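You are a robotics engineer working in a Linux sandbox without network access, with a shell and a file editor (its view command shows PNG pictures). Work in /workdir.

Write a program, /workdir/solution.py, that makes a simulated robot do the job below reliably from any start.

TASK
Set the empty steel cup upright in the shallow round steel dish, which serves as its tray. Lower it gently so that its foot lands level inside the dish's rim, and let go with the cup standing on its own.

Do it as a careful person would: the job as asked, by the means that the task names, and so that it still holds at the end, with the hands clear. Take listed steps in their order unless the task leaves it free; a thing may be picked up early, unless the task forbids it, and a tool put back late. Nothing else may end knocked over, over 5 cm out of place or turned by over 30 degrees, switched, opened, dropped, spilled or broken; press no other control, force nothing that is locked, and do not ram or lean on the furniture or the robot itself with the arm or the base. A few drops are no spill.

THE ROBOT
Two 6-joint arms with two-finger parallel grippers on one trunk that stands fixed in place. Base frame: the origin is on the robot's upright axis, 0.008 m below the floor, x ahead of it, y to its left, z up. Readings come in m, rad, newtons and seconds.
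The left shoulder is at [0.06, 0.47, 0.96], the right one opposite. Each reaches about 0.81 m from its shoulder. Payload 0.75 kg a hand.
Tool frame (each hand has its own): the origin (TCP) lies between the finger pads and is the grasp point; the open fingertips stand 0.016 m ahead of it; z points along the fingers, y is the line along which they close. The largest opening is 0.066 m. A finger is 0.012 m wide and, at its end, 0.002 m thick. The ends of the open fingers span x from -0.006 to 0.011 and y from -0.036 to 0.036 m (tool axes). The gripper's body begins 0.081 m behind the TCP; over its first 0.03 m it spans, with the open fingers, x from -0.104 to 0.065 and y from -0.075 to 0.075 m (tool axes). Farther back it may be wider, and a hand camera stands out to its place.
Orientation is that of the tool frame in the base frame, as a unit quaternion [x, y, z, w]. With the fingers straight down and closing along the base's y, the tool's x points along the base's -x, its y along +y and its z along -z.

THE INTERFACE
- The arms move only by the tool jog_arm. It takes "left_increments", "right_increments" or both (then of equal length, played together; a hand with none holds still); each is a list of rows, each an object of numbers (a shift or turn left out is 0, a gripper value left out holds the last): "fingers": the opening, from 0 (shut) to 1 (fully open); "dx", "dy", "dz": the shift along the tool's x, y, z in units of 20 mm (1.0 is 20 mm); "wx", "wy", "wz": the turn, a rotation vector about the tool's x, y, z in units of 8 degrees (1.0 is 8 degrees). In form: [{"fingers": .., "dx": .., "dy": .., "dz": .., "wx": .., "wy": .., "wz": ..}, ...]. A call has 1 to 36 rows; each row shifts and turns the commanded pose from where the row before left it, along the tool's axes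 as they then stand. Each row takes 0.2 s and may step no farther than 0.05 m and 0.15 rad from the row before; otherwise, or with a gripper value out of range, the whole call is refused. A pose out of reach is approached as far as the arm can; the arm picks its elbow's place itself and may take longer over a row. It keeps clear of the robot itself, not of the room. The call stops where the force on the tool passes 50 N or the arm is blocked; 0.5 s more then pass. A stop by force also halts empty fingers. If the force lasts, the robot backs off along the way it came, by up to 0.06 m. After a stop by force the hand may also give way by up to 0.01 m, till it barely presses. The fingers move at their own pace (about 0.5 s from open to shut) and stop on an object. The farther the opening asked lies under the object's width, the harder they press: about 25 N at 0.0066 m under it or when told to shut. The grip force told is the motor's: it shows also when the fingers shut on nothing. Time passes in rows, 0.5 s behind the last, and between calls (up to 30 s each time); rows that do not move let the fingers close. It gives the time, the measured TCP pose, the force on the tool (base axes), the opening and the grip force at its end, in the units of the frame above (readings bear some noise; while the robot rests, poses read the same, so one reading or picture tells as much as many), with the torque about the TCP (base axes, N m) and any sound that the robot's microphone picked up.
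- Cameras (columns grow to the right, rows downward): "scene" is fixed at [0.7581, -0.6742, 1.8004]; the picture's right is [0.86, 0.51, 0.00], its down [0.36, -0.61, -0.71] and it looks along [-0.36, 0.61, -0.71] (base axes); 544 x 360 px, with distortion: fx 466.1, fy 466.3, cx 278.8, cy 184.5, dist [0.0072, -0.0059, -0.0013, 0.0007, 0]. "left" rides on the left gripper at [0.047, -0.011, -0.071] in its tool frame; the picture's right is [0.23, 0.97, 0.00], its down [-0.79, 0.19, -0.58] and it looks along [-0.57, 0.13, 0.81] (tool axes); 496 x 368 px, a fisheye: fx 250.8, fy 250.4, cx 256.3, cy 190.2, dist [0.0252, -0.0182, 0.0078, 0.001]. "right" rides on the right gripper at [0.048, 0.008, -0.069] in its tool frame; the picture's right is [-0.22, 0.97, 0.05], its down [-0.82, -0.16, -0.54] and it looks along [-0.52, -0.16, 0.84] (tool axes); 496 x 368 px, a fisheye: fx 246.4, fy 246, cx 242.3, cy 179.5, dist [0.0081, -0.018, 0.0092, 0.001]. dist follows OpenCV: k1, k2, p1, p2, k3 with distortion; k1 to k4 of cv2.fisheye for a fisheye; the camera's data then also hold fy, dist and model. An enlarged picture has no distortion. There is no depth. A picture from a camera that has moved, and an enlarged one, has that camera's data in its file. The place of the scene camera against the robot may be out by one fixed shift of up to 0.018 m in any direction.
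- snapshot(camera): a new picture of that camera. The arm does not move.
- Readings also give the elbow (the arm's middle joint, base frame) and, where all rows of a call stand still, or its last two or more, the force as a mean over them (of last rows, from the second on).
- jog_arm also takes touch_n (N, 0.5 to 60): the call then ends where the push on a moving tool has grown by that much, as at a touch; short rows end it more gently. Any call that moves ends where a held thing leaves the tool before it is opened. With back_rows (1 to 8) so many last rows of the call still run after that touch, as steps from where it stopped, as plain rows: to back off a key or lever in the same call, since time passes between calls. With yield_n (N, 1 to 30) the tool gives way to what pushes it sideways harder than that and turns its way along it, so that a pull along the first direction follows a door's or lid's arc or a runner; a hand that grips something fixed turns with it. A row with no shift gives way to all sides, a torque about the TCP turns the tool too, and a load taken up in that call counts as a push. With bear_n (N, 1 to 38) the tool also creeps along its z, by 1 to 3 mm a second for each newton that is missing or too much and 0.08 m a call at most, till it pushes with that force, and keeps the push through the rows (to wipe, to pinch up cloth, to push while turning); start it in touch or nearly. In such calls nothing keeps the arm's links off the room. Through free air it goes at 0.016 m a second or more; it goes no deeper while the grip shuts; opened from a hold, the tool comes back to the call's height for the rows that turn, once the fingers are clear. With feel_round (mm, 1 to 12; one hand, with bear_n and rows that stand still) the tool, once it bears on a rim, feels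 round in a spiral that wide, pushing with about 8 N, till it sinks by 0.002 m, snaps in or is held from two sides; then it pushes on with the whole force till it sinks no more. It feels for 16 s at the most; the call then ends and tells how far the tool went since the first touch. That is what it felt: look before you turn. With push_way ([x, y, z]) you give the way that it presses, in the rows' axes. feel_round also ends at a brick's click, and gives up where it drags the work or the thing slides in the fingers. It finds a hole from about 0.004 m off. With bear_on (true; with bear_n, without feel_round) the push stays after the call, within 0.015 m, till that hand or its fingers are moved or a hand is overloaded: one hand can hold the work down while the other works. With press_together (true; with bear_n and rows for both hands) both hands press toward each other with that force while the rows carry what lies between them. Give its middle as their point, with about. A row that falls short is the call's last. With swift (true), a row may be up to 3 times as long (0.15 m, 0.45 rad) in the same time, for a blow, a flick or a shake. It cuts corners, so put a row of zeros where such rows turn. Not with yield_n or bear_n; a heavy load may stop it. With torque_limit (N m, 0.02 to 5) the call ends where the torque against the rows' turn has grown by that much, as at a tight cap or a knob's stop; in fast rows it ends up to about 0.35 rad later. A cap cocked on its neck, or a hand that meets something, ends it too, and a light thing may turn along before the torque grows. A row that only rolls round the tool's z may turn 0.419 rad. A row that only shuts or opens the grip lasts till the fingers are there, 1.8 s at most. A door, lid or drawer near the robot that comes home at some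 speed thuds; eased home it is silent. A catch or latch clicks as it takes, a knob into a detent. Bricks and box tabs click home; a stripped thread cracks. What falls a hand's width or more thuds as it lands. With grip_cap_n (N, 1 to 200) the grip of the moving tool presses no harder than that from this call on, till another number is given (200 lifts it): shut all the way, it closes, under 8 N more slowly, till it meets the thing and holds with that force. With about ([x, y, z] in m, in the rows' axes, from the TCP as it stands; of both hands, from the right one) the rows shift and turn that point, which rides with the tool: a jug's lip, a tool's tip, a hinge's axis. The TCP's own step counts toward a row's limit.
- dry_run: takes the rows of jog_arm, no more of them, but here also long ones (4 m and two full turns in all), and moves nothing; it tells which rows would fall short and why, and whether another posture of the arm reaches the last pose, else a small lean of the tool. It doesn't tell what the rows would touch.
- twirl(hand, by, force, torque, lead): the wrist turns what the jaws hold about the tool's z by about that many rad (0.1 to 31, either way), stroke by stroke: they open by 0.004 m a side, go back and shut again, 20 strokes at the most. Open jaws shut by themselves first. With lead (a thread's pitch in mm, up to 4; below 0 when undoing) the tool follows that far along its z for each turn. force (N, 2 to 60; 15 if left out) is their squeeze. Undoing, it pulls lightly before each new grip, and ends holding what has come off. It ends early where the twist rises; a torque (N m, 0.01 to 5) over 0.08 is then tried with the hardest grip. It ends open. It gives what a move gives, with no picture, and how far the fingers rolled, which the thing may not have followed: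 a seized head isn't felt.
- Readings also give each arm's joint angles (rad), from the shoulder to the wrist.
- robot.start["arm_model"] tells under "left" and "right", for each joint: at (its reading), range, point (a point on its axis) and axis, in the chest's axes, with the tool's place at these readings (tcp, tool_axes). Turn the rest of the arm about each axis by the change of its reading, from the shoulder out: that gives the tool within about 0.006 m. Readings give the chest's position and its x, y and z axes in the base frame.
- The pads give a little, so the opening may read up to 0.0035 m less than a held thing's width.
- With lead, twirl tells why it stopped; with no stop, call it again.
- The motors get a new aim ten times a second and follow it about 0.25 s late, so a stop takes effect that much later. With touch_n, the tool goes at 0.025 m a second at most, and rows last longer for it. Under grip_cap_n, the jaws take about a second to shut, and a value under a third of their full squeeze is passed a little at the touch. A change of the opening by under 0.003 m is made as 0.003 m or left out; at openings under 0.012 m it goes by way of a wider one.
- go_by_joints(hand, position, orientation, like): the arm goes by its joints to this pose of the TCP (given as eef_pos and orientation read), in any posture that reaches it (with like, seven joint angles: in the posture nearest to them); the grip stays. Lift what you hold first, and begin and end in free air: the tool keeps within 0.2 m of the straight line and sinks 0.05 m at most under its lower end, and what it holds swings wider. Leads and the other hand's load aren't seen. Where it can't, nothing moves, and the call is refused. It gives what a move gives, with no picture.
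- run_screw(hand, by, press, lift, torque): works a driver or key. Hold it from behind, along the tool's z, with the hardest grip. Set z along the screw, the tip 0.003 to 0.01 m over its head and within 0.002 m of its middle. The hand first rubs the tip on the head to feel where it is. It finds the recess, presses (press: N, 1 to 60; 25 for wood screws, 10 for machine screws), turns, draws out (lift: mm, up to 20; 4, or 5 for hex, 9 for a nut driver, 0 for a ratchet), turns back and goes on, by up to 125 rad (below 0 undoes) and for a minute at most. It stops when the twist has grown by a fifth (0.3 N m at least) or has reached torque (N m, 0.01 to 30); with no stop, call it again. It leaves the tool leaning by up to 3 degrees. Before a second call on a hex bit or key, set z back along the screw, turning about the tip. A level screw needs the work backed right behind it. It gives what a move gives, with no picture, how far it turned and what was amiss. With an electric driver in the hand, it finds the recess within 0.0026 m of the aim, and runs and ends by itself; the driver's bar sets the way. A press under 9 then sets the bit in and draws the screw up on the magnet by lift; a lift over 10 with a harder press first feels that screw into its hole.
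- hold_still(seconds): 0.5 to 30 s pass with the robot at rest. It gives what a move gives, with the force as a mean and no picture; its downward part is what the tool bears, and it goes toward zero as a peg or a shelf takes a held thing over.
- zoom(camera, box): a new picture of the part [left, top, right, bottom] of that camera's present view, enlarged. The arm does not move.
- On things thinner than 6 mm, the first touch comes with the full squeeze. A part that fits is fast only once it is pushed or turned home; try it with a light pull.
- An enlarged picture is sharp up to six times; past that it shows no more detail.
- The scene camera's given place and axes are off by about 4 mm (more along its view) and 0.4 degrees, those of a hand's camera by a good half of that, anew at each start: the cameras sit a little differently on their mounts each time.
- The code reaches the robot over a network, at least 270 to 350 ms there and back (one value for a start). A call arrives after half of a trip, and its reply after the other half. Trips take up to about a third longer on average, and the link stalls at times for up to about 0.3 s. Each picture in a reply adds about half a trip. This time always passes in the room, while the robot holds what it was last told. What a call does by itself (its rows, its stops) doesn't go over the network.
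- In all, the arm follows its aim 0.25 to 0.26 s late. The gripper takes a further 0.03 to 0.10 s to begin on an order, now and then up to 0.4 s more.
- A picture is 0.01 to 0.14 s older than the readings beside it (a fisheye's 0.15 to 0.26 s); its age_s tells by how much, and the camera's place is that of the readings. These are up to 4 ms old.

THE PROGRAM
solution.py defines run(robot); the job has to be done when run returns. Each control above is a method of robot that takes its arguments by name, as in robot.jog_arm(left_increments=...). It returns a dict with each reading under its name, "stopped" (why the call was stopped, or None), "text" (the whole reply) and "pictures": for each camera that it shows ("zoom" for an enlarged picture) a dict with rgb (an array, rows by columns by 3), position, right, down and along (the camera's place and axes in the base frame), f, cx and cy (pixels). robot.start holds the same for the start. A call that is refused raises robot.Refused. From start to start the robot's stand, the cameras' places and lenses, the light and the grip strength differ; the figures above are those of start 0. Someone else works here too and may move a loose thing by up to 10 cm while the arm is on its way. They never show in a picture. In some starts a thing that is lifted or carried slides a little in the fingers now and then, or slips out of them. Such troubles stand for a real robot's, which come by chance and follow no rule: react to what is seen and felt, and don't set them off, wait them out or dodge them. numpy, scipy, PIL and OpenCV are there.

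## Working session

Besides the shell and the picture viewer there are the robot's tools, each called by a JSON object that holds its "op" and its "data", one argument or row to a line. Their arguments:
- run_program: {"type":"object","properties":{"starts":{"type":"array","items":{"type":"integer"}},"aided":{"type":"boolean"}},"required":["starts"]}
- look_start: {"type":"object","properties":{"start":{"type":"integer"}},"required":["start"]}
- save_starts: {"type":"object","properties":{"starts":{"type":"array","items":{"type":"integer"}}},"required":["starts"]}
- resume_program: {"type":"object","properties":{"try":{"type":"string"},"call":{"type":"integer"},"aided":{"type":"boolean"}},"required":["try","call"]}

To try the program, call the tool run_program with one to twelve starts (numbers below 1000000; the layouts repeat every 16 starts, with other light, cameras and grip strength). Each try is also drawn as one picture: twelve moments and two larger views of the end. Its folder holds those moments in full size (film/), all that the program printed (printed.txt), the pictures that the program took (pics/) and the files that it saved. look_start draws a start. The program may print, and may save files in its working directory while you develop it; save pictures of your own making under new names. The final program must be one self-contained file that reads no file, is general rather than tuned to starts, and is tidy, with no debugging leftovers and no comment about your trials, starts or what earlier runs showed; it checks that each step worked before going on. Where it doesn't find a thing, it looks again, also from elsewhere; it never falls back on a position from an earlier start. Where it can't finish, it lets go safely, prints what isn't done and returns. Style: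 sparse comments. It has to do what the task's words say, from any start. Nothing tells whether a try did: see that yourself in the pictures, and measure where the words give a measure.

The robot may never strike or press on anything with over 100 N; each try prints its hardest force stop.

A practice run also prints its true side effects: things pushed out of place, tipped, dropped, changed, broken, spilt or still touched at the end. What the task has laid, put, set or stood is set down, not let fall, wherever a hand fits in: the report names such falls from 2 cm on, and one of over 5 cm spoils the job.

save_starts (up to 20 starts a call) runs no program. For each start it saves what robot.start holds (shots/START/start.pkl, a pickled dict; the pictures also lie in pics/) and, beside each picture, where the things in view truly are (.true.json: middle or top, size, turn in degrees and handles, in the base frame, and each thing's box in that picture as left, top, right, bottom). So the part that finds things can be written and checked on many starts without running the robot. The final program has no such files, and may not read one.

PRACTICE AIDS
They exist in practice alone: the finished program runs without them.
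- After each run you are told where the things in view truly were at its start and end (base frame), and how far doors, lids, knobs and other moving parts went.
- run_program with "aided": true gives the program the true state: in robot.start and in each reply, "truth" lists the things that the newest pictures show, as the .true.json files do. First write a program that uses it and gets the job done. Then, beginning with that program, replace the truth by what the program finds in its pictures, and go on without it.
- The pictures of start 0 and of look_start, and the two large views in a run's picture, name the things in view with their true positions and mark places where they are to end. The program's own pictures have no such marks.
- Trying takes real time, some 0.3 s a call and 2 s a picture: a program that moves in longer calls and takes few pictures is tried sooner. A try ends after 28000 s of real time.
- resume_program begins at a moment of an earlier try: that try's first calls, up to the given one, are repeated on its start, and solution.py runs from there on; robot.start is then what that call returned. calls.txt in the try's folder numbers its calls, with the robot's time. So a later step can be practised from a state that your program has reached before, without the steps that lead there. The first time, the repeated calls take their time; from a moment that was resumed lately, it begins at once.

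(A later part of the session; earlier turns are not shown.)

```bash
cd /workdir && wc -l src/*.py && cat src/d_job.py
```

```text
  271 src/a_vision.py
   95 src/b_belief.py
  202 src/c_arm.py
  582 src/d_job.py
   80 src/z_dev.py
 1230 total


# ---------------------------------------------------------------- the job

class Job:
    def __init__(self, robot):
        self.robot = robot
        self.arms = {hand: Arm(robot, hand) for hand in HANDS}
        self.lenses = {c: View(c, p) for c, p in robot.start["pictures"].items()}
        self.mounts = {hand: ((self.lenses[hand].origin - arm.tcp) @ arm.frame,
                              arm.frame.T @ self.lenses[hand].axes)
                       for hand, arm in self.arms.items()}
        self.belief = None
        self.cup_height = None
        self.watchers = []  # cameras at rest, with their errors worked out
        self.poor_eyes = []  # places from which a hand's camera failed to make out the things
        self.poor_grips = []
        self.stand = None  # a free place for the cup on the bench
        self.grip = None
        self.holding = False
        self.lowered = False

    @property
    def cup(self):
        return self.belief.rim("cup")

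    @property
    def dish(self):
        return self.belief.rim("dish")

    @property
    def arm(self):
        return self.arms[self.grip.hand]

    @property
    def bench(self):
        return self.dish.centre[2] - DISH_HEIGHT * self.dish.radius

    @property
    def foot(self):
        return self.cup.centre - (self.cup_height or CUP_HEIGHT * self.cup.radius) * self.cup.axis

    @property
    def seat(self):
        """The middle of the dish's floor."""
        return self.dish.centre - (DISH_HEIGHT - DISH_FLOOR) * self.dish.radius * UP

    def clearance(self):
        """The level gap between the cup and the dish."""
        return norm(level(self.foot - self.dish.centre)) - self.cup.radius - self.dish.radius

    # ---- looking

    def corrected(self, view):
        view.pivot = self.arms[view.camera].tcp if view.camera in HANDS else view.told[0]
        if self.belief:
            view.origin, view.axes = self.belief.camera_pose(view)
        return view

    def lens(self, camera):
        """The camera's geometry as it stands now."""
        if camera in HANDS:
            arm, (offset, axes) = self.arms[camera], self.mounts[camera]
            self.lenses[camera].told = (arm.tcp + arm.frame @ offset, arm.frame @ axes)
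        return self.corrected(self.lenses[camera])

    def snapshot(self, camera):
        return self.corrected(View(camera, self.robot.snapshot(camera=camera)["pictures"][camera]))

    def close_up(self, camera, things, slack):
        lens = self.lens(camera)
        points = np.vstack([ring(self.belief.rim(thing), 24) for thing in things])
        pixels = lens.project(points)
        border = (slack + 0.004) * lens.focal[0] / norm(points - lens.origin).min()
        low = np.maximum(pixels.min(0) - border, 0).astype(int)
        high = np.minimum(pixels.max(0) + border + 1, lens.size).astype(int)
        if (high - low).min() < 12 or (high - low).max() > 250:
            return self.snapshot(camera)
        reply = self.robot.zoom(camera=camera, box=np.r_[low, high].tolist())
        return self.corrected(View(camera, reply["pictures"]["zoom"]))

    def true_pose(self, hand):
        shift, twist = self.belief.error(hand)
        return self.arms[hand].tcp + shift, twist @ self.arms[hand].frame

    def visible(self, view, points):
        boxes = [box for hand, arm in self.arms.items()
                 for box in arm.boxes(*self.true_pose(hand), arm.width)]
        return view.shows(view.project(points)) & ~hidden_by_boxes(view.origin, points, boxes)

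    def follow(self, view, thing, slack, loose):
        """Trace a rim near its believed place, if enough of what should show of it is there."""
        def visible(points):
            behind = hidden_by_cup(view.origin, points, self.cup) & (thing == "dish")
            return self.visible(view, points) & ~behind

        rim = self.belief.rim(thing)
        if unit(view.origin - rim.centre) @ rim.axis < 0.2:
            return None
        traced = trace(view, thing, rim, slack, loose, visible)
        if traced:
            traced = trace(view, thing, traced.rim, 0.002 + loose * rim.radius, loose, visible)
        if traced and traced.share > max(0.22, 0.5 * visible(ring(traced.rim, 120)).mean()):
            return traced
        return None

    def traces(self, cameras, things, slack, loose):
        together = norm(level(self.cup.centre - self.dish.centre)) < 0.06
        found = []
        for camera in cameras:
            for group in [things] if together else [[thing] for thing in things]:
                view = self.close_up(camera, group, slack)
                found += [self.follow(view, thing, slack, loose[thing]) for thing in group]
        return [traced for traced in found if traced]

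    def spot_both(self, view, middle, half):
        """Tell the cup and the dish in a whole picture; their rims come back at middle's height."""
        discs = [(disc, score, wall_shade(view, disc))
                 for disc, score in grey_discs(view, middle, half, (0.02, 0.075), 6)]
        usual = 1.22 * (1 - 0.06 / max(view.origin[2] - middle[2], 0.15))
        best, most = None, 1.4
        for (cup, cup_score, dark), (dish, dish_score, light) in permutations(discs, 2):
            score = (cup_score + dish_score - (np.log(dish.radius / cup.radius / usual) / 0.3) ** 2
                     - 3 * (max(0, dark - 0.55) + max(0, 0.45 - light) + max(0, dark - light)))
            if score > most:
                best, most = {"cup": cup, "dish": dish}, score
        return best

    def first_sight(self, camera):
        """Start a belief from one camera; distances are a guess until a second one looks."""
        middle = np.array([0.5, 0.0, self.arms["left"].shoulder[2] - 0.03])
        view = self.snapshot(camera)
        pair = self.spot_both(view, middle, (0.4, 0.95))
        if not pair:
            return False
        for thing, rise in (("cup", 0.045), ("dish", -0.013)):
            rim, scale = pair[thing], 1 - rise / (view.origin[2] - middle[2])
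            pair[thing] = Rim(view.origin + scale * (rim.centre - view.origin), UP, scale * rim.radius)
        self.belief, self.watchers = Belief(pair), [camera]
        if not self.belief.fuse(self.traces([camera], THINGS, 0.012, {"cup": 0.06, "dish": 0.06}), 2):
            self.belief, self.watchers = None, []
        return self.belief is not None

    def discover(self):
        """Find both things from scratch, if need be with the arms aside and by their cameras."""
        if self.first_sight("scene"):
            return
        for inward, out, tilt in ((0.8, 0.2, 0.3), (0.0, 0.2, 0.3), (0.9, 0.35, 0.35), (0.4, 0.3, 0.5)):
            for arm in self.arms.values():
                heading = -inward * np.sign(arm.shoulder[1])
                tcp = arm.shoulder + [out * np.cos(heading), out * np.sin(heading), 0.24]
                if arm.reaches(arm.tcp + 0.04 * UP, arm.frame) and arm.tcp[2] < tcp[2] - 0.04:
                    arm.glide(arm.tcp + 0.04 * UP, arm.frame, 0.08)
                arm.travel(tcp, tool_frame(heading, tilt))
            if any(self.first_sight(camera) for camera in CAMERAS):
                return
        raise GiveUp("the cup and the dish were not found")

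    def search(self, thing):
        """Look for a thing that has left its place, anywhere around."""
        known = self.belief.rim(thing)
        other = self.belief.rim(THINGS[thing == "cup"])
        for camera in self.watchers:
            view = self.snapshot(camera)
            taken = view.on_plane(view.project(other.centre), known.centre, UP)
            sizes = (0.88 * known.radius, 1.15 * known.radius)
            for disc, _ in grey_discs(view, known.centre, (0.25, 0.25), sizes, 3):
                shade = wall_shade(view, disc)
                if norm(disc.centre - taken) > 0.015 and (shade < 0.7 if thing == "cup" else shade > 0.3):
                    yield known._replace(centre=disc.centre, axis=UP)

    def watch(self, things=THINGS):
        """Update the rims from the cameras at rest; return how far each thing had strayed."""
        before = {thing: self.belief.rim(thing).centre for thing in things}
        for camera in self.watchers:
            self.belief.blur(camera, [5e-5] * 6)
        loose = {"cup": 0.07 if self.holding else 0.03, "dish": 0.02}
        seen = self.traces(self.watchers, things, 0.012, loose)
        for thing in things:
            misfits = [self.belief.misfit(t) for t in seen if t.thing == thing]
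            if misfits and max(misfits) > 2:
                self.belief.blur(thing, [0.01, 0.01, 0, 0, 0, 0])
        seen = self.belief.fuse(seen)
        for thing in things:
            if sum(t.share for t in seen if t.thing == thing) < 0.3:
                self.regain(thing)
        return {thing: norm(self.belief.rim(thing).centre - before[thing]) for thing in things}

    def regain(self, thing):
        known = self.belief.rim(thing)
        upset = 0.0 if thing == "dish" else 1.0
        self.belief.blur(thing, [0.05, 0.05, 0.01 * upset, 0.15 * upset, 0.15 * upset, 0])
        for guess in chain([known], self.search(thing)):
            self.belief.put(thing, guess)
            seen = self.traces(self.watchers, [thing], 0.025, {"cup": 0.15, "dish": 0.03})
            if sum(t.share for t in seen) > 0.45 and self.belief.fuse(seen):
                return
            self.belief.put(thing, known)
        pinned = thing == "dish" and not self.holding and self.clearance() < 0 and lean(self.cup) > 3
        if not pinned:  # a cup that leans on the dish may tip it and hide it
            raise Lost(f"the {thing} is lost from sight")

    def view_cost(self, hand, tcp, frame, bound=np.inf):
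        """Low for a pose that shows the hand both things from near and blocks nothing."""
        arm, (offset, axes) = self.arms[hand], self.mounts[hand]
        cup, dish, eye = self.cup, self.dish, tcp + frame @ offset
        room = min(norm(level(tcp - rim.centre)) for rim in (cup, dish))
        steepness = min(unit(eye - rim.centre)[2] for rim in (cup, dish))
        cost = (arm.strain(tcp, frame, 0.02) + 20 * max(0, 0.21 - room) + 3 * max(0, 0.6 - steepness)
                + norm(2 * eye - cup.centre - dish.centre)
                + sum(norm(eye - poor) < 0.07 for poor in self.poor_eyes))
        if cost >= bound:
            return cost
        placed = cup._replace(centre=level(dish.centre) + cup.centre[2] * UP)
        rims = np.vstack([ring(rim._replace(radius=1.3 * rim.radius), 16) for rim in (cup, dish, placed)])
        boxes = arm.boxes(tcp, frame, FULL_OPENING)
        unseen = hidden_by_boxes(eye, rims, boxes) | (unit(rims - eye) @ frame @ axes[:, 2] < 0.8)
        return cost + 4 * unseen.mean() + 8 * hidden_by_boxes(self.lens("scene").origin, rims, boxes).mean()

    def viewpoint(self, hand):
        arm, (offset, axes) = self.arms[hand], self.mounts[hand]
        middle = (self.cup.centre + self.dish.centre) / 2
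        aim = np.arctan2(-axes[0, 2], axes[2, 2]) - np.radians(17)  # just past the fingertips
        best, least = None, np.inf
        for skew, away, height in product(np.radians([0, -15, 15, -30, 30]),
                                          np.arange(0.1, 0.75, 0.04), np.arange(0.2, 0.37, 0.04)):
            heading = bearing(middle - arm.shoulder) + skew
            frame = tool_frame(heading, np.arctan2(away, height) - aim)
            tcp = middle + height * UP - away * np.cross(frame[:, 1], UP) - frame @ offset
            cost = self.view_cost(hand, tcp, frame, least)
            if cost < least:
                best, least = (tcp, frame), cost
        return best, least

    def stand_back(self, hand):
        """Take a hand to its viewpoint, unless it already watches from one nearly as good."""
        arm = self.arms[hand]
        pose, cost = self.viewpoint(hand)
        if hand in self.watchers and self.view_cost(hand, arm.tcp, arm.frame) < cost + 0.4:
            return
        rise = min(self.cup.centre[2] + 0.12 + self.belief.height_doubt() - arm.tcp[2], 0.07)
        if rise > 0.02:
            self.withdraw(hand, rise, 0.08)
        if pose:
            self.move(hand, *pose)
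        if arm.width < 0.9 * FULL_OPENING:
            arm.fingers(FULL_OPENING)

    def take_watch(self, camera):
        """Work out a camera's error from the rims and make it a watcher."""
        prior, needed = self.belief.x, 1
        if self.belief.height_doubt() > 0.015:
            view, needed = self.snapshot(camera), 2
            pair = self.spot_both(view, (self.cup.centre + self.dish.centre) / 2, (0.3, 0.35)) or {}
            rough = [Trace(thing, view, view.rays(view.project(ring(rim, 24))), 1, rim)
                     for thing, rim in pair.items()]
            self.belief.x = self.belief.solve(rough)[0]
        seen = self.traces([camera], THINGS, 0.03, {"cup": 0.07, "dish": 0.07})
        self.belief.x = prior
        if self.belief.fuse(seen, needed):
            self.watchers.append(camera)
        else:
            self.poor_eyes.append(self.lens(camera).told[0])

    def post(self, hands):
        """Set these hands to watch, along with the scene camera."""
        for hand in hands:
            self.stand_back(hand)
        idle = [camera for camera in (*hands, "scene") if camera not in self.watchers]
        if idle and self.watchers:
            with suppress(Lost):
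                self.watch()
        for camera in idle:
            self.take_watch(camera)

    def survey(self):
        """With both hands standing back, measure both things with all three cameras."""
        fresh = self.belief is None
        if fresh:
            self.discover()
        try:
            for _ in range(2 if fresh else 1):
                self.post(sorted(HANDS, key=lambda h: norm(self.cup.centre - self.arms[h].shoulder)))
            if len(self.watchers) < 2:
                raise Retry("no hand's camera shows the things")
            if max(self.watch().values()) > 0.004 and fresh:
                raise Retry("something moved while it was being measured")
        except Retry as trouble:
            if fresh or isinstance(trouble, Lost):
                self.belief = None
            raise
        if self.cup_height is None:
            self.cup_height = self.cup.centre[2] - self.bench
        if self.stand is None or self.clearance() > 0:
            self.stand = self.foot

    # ---- moving

    def move(self, hand, tcp, frame, speed=None):
        """Move a hand (by its joints, if no speed is given) and carry the belief along."""
        arm = self.arms[hand]
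        if not arm.reaches(tcp, frame):
            raise Retry("a pose is out of reach")
        if hand in self.watchers:
            self.watchers.remove(hand)
        was_at, was_turned = self.true_pose(hand)
        stopped = arm.glide(tcp, frame, speed) if speed else arm.travel(tcp, frame)
        at, turned = self.true_pose(hand)
        twist = turned @ was_turned.T
        way = min(norm(at - was_at) + 0.3 * norm(rotvec(twist)), 0.2)
        self.belief.blur(hand, [0.0005 + 0.025 * way] * 3 + [0.004 + 0.15 * way] * 3)
        if self.holding and arm is self.arm:
            cup = self.cup
            self.belief.put("cup", Rim(at + twist @ (cup.centre - was_at), twist @ cup.axis, cup.radius))
            self.belief.blur("cup", [0.002 + 0.03 * way] * 3 + [0.04, 0.04, 0])
            self.check_hold()
        if stopped:
            raise Retry(f"the {hand} arm was stopped: {stopped}")

    def withdraw(self, hand, rise, speed):
        """Raise a hand as far as it can, drawing it back no more than its reach demands."""
        arm = self.arms[hand]
        back = unit(level(arm.shoulder - arm.tcp))
        for part, slant in product((1, 0.7, 0.4), np.arange(0, 2, 0.1)):
            tcp = arm.tcp + part * rise * (UP + slant * back)
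            if arm.reaches(tcp, arm.frame):
                return self.move(hand, tcp, arm.frame, speed)

    def grip_frame(self, grip, cup):
        out = level(cup.centre - self.arms[grip.hand].shoulder)
        heading = bearing(out) - grip.side * cup.radius / norm(out) + grip.skew
        return swing(UP, cup.axis) @ tool_frame(heading, grip.tilt)

    def standing(self, foot):
        return Rim(foot + self.cup_height * UP, UP, self.cup.radius)

    def plan(self, start, goal):
        """The best grip for taking the cup's rim from start to goal, and its cost."""
        best, least = None, np.inf
        eyes = {camera: self.lens(camera).origin for camera in self.watchers}
        for grip in starmap(Grip, product(HANDS, (1, -1), np.radians(np.arange(10, 63, 2.5)),
                                          np.radians([0, -15, 15, -35, 35]))):
            arm, shift = self.arms[grip.hand], self.belief.error(grip.hand)[0]
            cost = 0.3 * grip.tilt + 8 * max(0, grip.tilt - 0.6) ** 2 + 0.2 * grip.skew ** 2
            cost += sum(0.4 for poor in self.poor_grips
                        if poor.hand == grip.hand and grip.tilt < poor.tilt + 0.06)
            for cup, weight in ((goal, 1.0), (start, 0.4)):
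                frame = self.grip_frame(grip, cup)
                tcp = pinch(cup, frame, grip.side)[0]
                cost += max(arm.strain(tcp - shift + rise * cup.axis, frame) for rise in (0, 0.035))
                if cost >= least:
                    break
                boxes = arm.boxes(tcp, frame, 0.005)
                for camera in eyes.keys() - {grip.hand}:
                    cost += 2 * weight * hidden_by_boxes(eyes[camera], ring(cup, 36), boxes).mean() ** 2
            if cost < least:
                best, least = grip, cost
        return best, least

    def relay_spot(self):
        """Bare bench where the arm near the cup can leave it for the arm near the dish, or None."""
        cup, dish, cell = self.cup, self.dish, 0.005
        steps = np.arange(-0.22, 0.22, cell)
        grid = np.stack(np.broadcast_arrays(steps[:, None], steps[None, :], self.bench), -1)
        grid += level(cup.centre + dish.centre) / 2
        points = grid.reshape(-1, 3)
        bare, taken = np.zeros((2, len(points)), bool)
        for camera in self.watchers:
            view = self.snapshot(camera)
            seen = self.visible(view, points) & ~hidden_by_cup(view.origin, points, cup)
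            wood, red = (sample(image, view.project(grid)).ravel() for image in (view.wood(), view.rgb[..., 0]))
            wood = (wood > 0.5) & (red > 0.55 * np.median(red[wood > 0.5]))
            bare |= seen & wood
            taken |= seen & ~wood
        free = median_filter((bare & ~taken).reshape(grid.shape[:2]), 3).ravel()
        free |= norm(level(points - self.foot)) < cup.radius + 0.008
        room = distance_transform_edt(np.pad(free.reshape(grid.shape[:2]), 1))[1:-1, 1:-1].ravel() * cell
        room = np.minimum(room, norm(level(points - dish.centre)) - dish.radius) - cup.radius
        shoulders = np.array([arm.shoulder[:2] for arm in self.arms.values()])
        needed = max(norm(shoulders - rim.centre[:2]).min() for rim in (cup, dish))
        reach = np.maximum(norm(points[:, None, :2] - shoulders).max(1), needed)
        cost = reach - 0.3 * np.minimum(room, 0.04) + 0.1 * norm(points - self.foot)
        spots = np.flatnonzero(room > 0.018)
        return points[spots[cost[spots].argmin()]] if len(spots) else None

    def pinch_pose(self):
        """The pinch in the arm's readings, its closing line truly square to the cup's axis."""
        shift, twist = self.belief.error(self.grip.hand)
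        cup = self.cup
        frame = twist @ self.grip_frame(self.grip, cup)
        closing = frame[:, 1]
        frame = swing(closing, unit(closing - (closing @ cup.axis) * cup.axis)) @ frame
        tcp, width, depth = pinch(cup, frame, self.grip.side)
        return tcp - shift, twist.T @ frame, width, depth

    def sight_from_hand(self, slack):
        view = self.snapshot(self.grip.hand)
        seen = [self.follow(view, thing, slack, 0.06) for thing in THINGS]
        return any(t.thing == "cup" for t in self.belief.fuse([t for t in seen if t]))

    def pick_up(self):
        hand, arm = self.grip.hand, self.arm
        planned = self.cup.centre, self.dish.centre
        tcp, frame, _, _ = self.pinch_pose()
        self.move(hand, tcp + 0.05 * UP - 0.05 * frame[:, 2], frame, 0.12)
        self.watch()
        if norm(np.subtract(planned, [self.cup.centre, self.dish.centre])).max() > 0.015:
            raise Retry("something was moved")
        if not self.sight_from_hand(0.02):
            raise Retry("the hand's camera does not show the cup")
        for _ in range(5):
            tcp, frame, width, depth = self.pinch_pose()
            self.move(hand, tcp + (depth + 0.014) * self.cup.axis, frame, 0.05)
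            if self.watch(["cup"])["cup"] > 0.015:
                raise Retry("the cup was moved")
            self.sight_from_hand(0.008)
            if norm(np.cross(self.pinch_pose()[0] - arm.tcp, self.cup.axis)) < 0.004:
                break
        else:
            raise Retry("the fingers do not come to rest over the wall")

        tcp, frame, width, depth = self.pinch_pose()
        arm.fingers(width + 0.026)
        self.move(hand, tcp + 0.008 * self.cup.axis, frame, 0.03)
        self.move(hand, tcp, frame, 0.02)
        if norm(arm.tcp - tcp) > 0.008 or self.watch(["cup"])["cup"] > 0.006:
            raise Retry("the fingers did not get astride the wall")
        if norm(arm.tcp - tcp) > 0.002:
            self.move(hand, tcp, frame, 0.02)
        arm.fingers(0, 5)
        self.holding = True
        self.check_hold()

    def check_hold(self):
        if self.arm.width < 0.0007:
            self.holding = False
            self.belief.put("cup", self.standing(level(self.foot) + self.bench * UP))
            self.belief.blur("cup", [0.02, 0.02, 0.01, 0.15, 0.15, 0])
            self.withdraw(self.grip.hand, 0.04, 0.04)
            raise Retry("the cup is not in the fingers")

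    def carry_pose(self, foot, righted=1.0):
        """The arm's pose that has the cup's foot at that place and that share of its lean undone."""
        cup, arm = self.cup, self.arm
        shift = self.belief.error(arm.hand)[0]
        twist = turn((bearing(foot - arm.shoulder) - bearing(self.foot - arm.shoulder)) * UP)
        twist = twist @ turn(righted * rotvec(swing(cup.axis, UP)))
        return foot + twist @ (arm.tcp + shift - self.foot) - shift, twist @ arm.frame

    def steer(self, foot, speed, things=THINGS):
        for righted in np.arange(1, -0.3, -0.2):
            pose = self.carry_pose(foot, righted)
            if self.arm.reaches(*pose):
                break
        self.move(self.grip.hand, *pose, speed)
        return self.watch(things)

    def lift(self):
        start = self.foot
        self.steer(level(start) + (max(self.dish.centre[2], start[2]) + 0.012) * UP, 0.03)
        if self.foot[2] < start[2] + 0.003:
            raise Retry("the cup did not come up with the fingers")

    def carry(self):
        """Bring the cup over the dish, its foot just clear of the rim."""
        goal = self.seat
        for _ in range(14):
            if not self.arm.reaches(*self.carry_pose(self.seat + 0.005 * UP)):
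                self.poor_grips.append(self.grip)
                raise Retry("this grip cannot hold the cup level over the dish")
            if norm(self.seat - goal) > 0.02:
                goal = self.seat
                self.post([hand for hand in HANDS if hand != self.grip.hand])
            way = level(self.seat - self.foot)
            if norm(way) < 0.004:
                return
            height = self.dish.centre[2] + 0.012 + self.cup.radius * norm(level(self.cup.axis))
            if self.foot[2] < height - 0.006 or lean(self.cup) > 12:
                way = np.zeros(3)
            self.steer(level(self.foot) + way / (norm(way) // 0.07 + 1) + height * UP, 0.05)
        raise Retry("the cup could not be brought over the dish")

    def lower(self):
        """Let the cup down by stages, centred and level, until the dish bears it."""
        stalls = 0
        for _ in range(20):
            miss, tilt = self.foot - self.seat, lean(self.cup)
            gap, off = miss[2], norm(level(miss))
            if off > 0.012:
                return False
            if gap < 0.0035 and off < 0.0025 and tilt < 1.5:
                aim = level(miss) + min(gap - 0.002, -0.0005) * UP
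            elif off < 0.0015 + 0.15 * gap and tilt < 1 + 60 * gap:
                aim = 0.25 * level(miss) + max(0.55 * gap - 0.002, 0.002) * UP
            else:
                aim = 0.2 * level(miss) + max(0.9 * gap - 0.0005, 0.004) * UP
            self.steer(self.seat + aim, 0.02 if aim[2] > 0.005 else 0.008)
            now, asked = self.foot[2] - self.seat[2], gap - aim[2]
            stalls = stalls + 1 if asked > 0.0008 and gap - now < 0.35 * asked else 0
            if stalls >= 3 or (stalls and aim[2] < 0 and now < 0.001 * stalls):
                return now < 0.006 and norm(level(self.foot - self.seat)) < 0.006
        return False

    def let_go(self):
        hand, arm = self.grip.hand, self.arm
        arm.fingers(min(arm.width, 0.014) + 0.024, 4)
        self.holding = False
        self.belief.blur("cup", [0.003] * 3 + [0.04, 0.04, 0])
        self.withdraw(hand, 0.04, 0.03)

    def seated(self):
        miss = self.foot - self.seat
        return (norm(level(miss)) < 0.6 * (self.dish.radius - self.cup.radius)
                and abs(miss[2]) < 0.006 and lean(self.cup) < 2)

    def transfer(self):
        """Take the cup to the dish or, if that is too far for one arm, to where the other can."""
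        self.lowered = False
        goal = self.standing(self.seat)
        self.grip, cost = self.plan(self.cup, goal)
        spot = self.relay_spot() if cost > 1.3 else None
        if spot is not None and norm(spot - self.foot) > 0.03:
            first, first_cost = self.plan(self.cup, self.standing(spot))
            if max(first_cost, self.plan(self.standing(spot), goal)[1]) + 0.5 < cost:
                self.grip = first
                self.pick_up()
                self.lift()
                self.stand = spot
                return self.set_aside()
        if self.grip is None:
            raise GiveUp("they are out of the arms' reach")
        self.pick_up()
        self.lift()
        for _ in range(3):
            self.carry()
            if self.lower():
                self.lowered = True
                return self.let_go()
        raise Retry("the cup did not come to rest in the dish")

    def set_aside(self):
        """Stand a held cup on the bench, clear of the dish, by sight as far as it is seen."""
        for _ in range(12):
            away = level(self.stand - self.dish.centre)
            away *= max(1, (self.cup.radius + self.dish.radius + 0.015) / norm(away))
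            way = level(self.dish.centre + away - self.foot)
            gap, over = self.foot[2] - self.bench, self.foot[2] - self.dish.centre[2]
            if norm(way) > 0.012:
                step = way / (norm(way) // 0.07 + 1) * (over > 0.005) + (0.012 - over) * UP
            else:
                step = -max(0.7 * gap if gap > 0.01 else gap + 0.001, 0.003) * UP
            with suppress(Retry, self.robot.Refused):
                self.steer(self.foot + step, np.clip(norm(step), 0.008, 0.05), ["cup"])
            now = self.foot[2] - self.bench
            if not self.holding or (norm(way) <= 0.012 and now < 0.005 and gap - now < 0.001) or now < -0.004:
                break
        if self.holding:
            with suppress(Retry, self.robot.Refused):
                self.let_go()

    def work(self, rounds=8):
        for left in reversed(range(rounds)):
            try:
                self.survey()
                if self.lowered and self.seated():
                    return
                if left:
                    self.transfer()
            except (Retry, self.robot.Refused) as trouble:
                print(f"Looking again: {trouble}.")
            finally:
                if self.holding:
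                    self.set_aside()
        raise GiveUp("repeated attempts did not work")


def run(robot):
    try:
        Job(robot).work()
        print("The cup stands on its own in the dish.")
    except GiveUp as reason:
        print(f"Not done: the cup is not seen to stand in the dish; {reason}.")
```

```bash
cd /workdir && cat src/b_belief.py
```

```text
# ---------------------------------------------------------------- estimation

class Belief:
    """Both rims (centre, lean, radius) and each camera's error (shift, turn), with covariance."""

    SLOT = {name: slice(6 * i, 6 * i + 6) for i, name in enumerate(THINGS + CAMERAS)}

    def __init__(self, rims):
        self.x = np.zeros(30)
        self.cov = np.zeros((30, 30))
        self.blur("scene", [0.011] * 3 + [0.007] * 3)
        for hand in HANDS:
            self.blur(hand, [0.006] * 3 + [0.06] * 3)
        bench, size = np.zeros(30), np.zeros(30)
        for thing, height in zip(THINGS, (CUP_HEIGHT, DISH_HEIGHT)):
            self.put(thing, rims[thing])
            self.blur(thing, [0.2, 0.2, 0.006, 0.001, 0.001, 0.001])
            bench[self.SLOT[thing]][2] = 0.06
            size[self.SLOT[thing]][[2, 5]] = 0.1 * rims[thing].radius * np.array([height, 1])
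        self.cov += np.outer(bench, bench) + np.outer(size, size)

    def rim(self, thing, x=None):
        s = (self.x if x is None else x)[self.SLOT[thing]]
        return Rim(s[:3].copy(), unit(np.r_[s[3:5], 1]), s[5])

    def put(self, thing, rim):
        self.x[self.SLOT[thing]] = np.r_[rim.centre, rim.axis[:2] / rim.axis[2], rim.radius]

    def blur(self, name, sigmas):
        self.cov[self.SLOT[name], self.SLOT[name]] += np.diag(np.square(sigmas))

    def height_doubt(self):
        return np.sqrt(self.cov.diagonal()[self.SLOT["dish"]][2])

    def error(self, camera, x=None):
        s = (self.x if x is None else x)[self.SLOT[camera]]
        return s[:3].copy(), turn(s[3:])

    def camera_pose(self, view, x=None):
        shift, twist = self.error(view.camera, x)
        return view.pivot + shift + twist @ (view.told[0] - view.pivot), twist @ view.told[1]

    def misses(self, traced, x=None):
        """How far each traced ray passes from the believed rim, in units of its noise."""
        rim = self.rim(traced.thing, x)
        origin, axes = self.camera_pose(traced.view, x)
        rays, centre = traced.rays @ axes.T, rim.centre - origin
        reach = centre @ rim.axis / np.minimum(rays @ rim.axis, -1e-3)
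        spoke = unit(rays * reach[:, None] - centre)
        across = unit(np.cross(centre + rim.radius * spoke, np.cross(rim.axis, spoke)))
        noise = np.hypot(0.4 / traced.view.focal[0], 0.0002 / norm(centre))
        return (across * rays).sum(1) / noise

    def misfit(self, traced, x=None):
        return np.sqrt(np.mean(self.misses(traced, x) ** 2))

    def offset(self, traced, x=None):
        """How far the traced rim's middle lies beside the believed one, in radii."""
        rim, view = self.rim(traced.thing, x), traced.view
        origin, axes = self.camera_pose(view, x)
        seen = traced.rim.centre - view.origin
        return (unit(rim.centre - origin) @ axes * norm(seen) - seen @ view.axes) / traced.rim.radius

    def solve(self, traces):
        known = np.linalg.inv(self.cov)
        x = self.x.copy()
        for _ in range(20):
            info, pull = known.copy(), known @ (self.x - x)
            for traced in traces:
                # From afar only the middles are matched. Rim points share their errors.
                far = norm(self.offset(traced, x)) > 0.4
                measure, weight = (self.offset, 2000) if far else (self.misses, 1 / 15)
                used = np.r_[self.SLOT[traced.thing], self.SLOT[traced.view.camera]]
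                miss = measure(traced, x)
                slope = np.array([measure(traced, x + 1e-6 * d) - miss for d in np.eye(30)[used]]) / 1e-6
                info[np.ix_(used, used)] += weight * slope @ slope.T
                pull[used] -= weight * slope @ miss
            step = np.linalg.solve(info, pull)
            x += step / max(1, np.abs(step).max() / 0.05)
            if np.abs(step).max() < 2e-5:
                break
        return x, np.linalg.inv(info), (x - self.x) @ known @ (x - self.x)

    def fuse(self, traces, needed=1):
        """Take in those traces that agree with each other and with what is known; return them."""
        traces = sorted(traces, key=lambda t: -t.share)
        for size in range(len(traces), needed - 1, -1):
            for subset in combinations(traces, size):
                x, cov, surprise = self.solve(subset)
                if surprise < 80 and all(self.misfit(t, x) < 2 for t in subset):
                    self.x, self.cov = x, cov
                    return subset
        return ()
```

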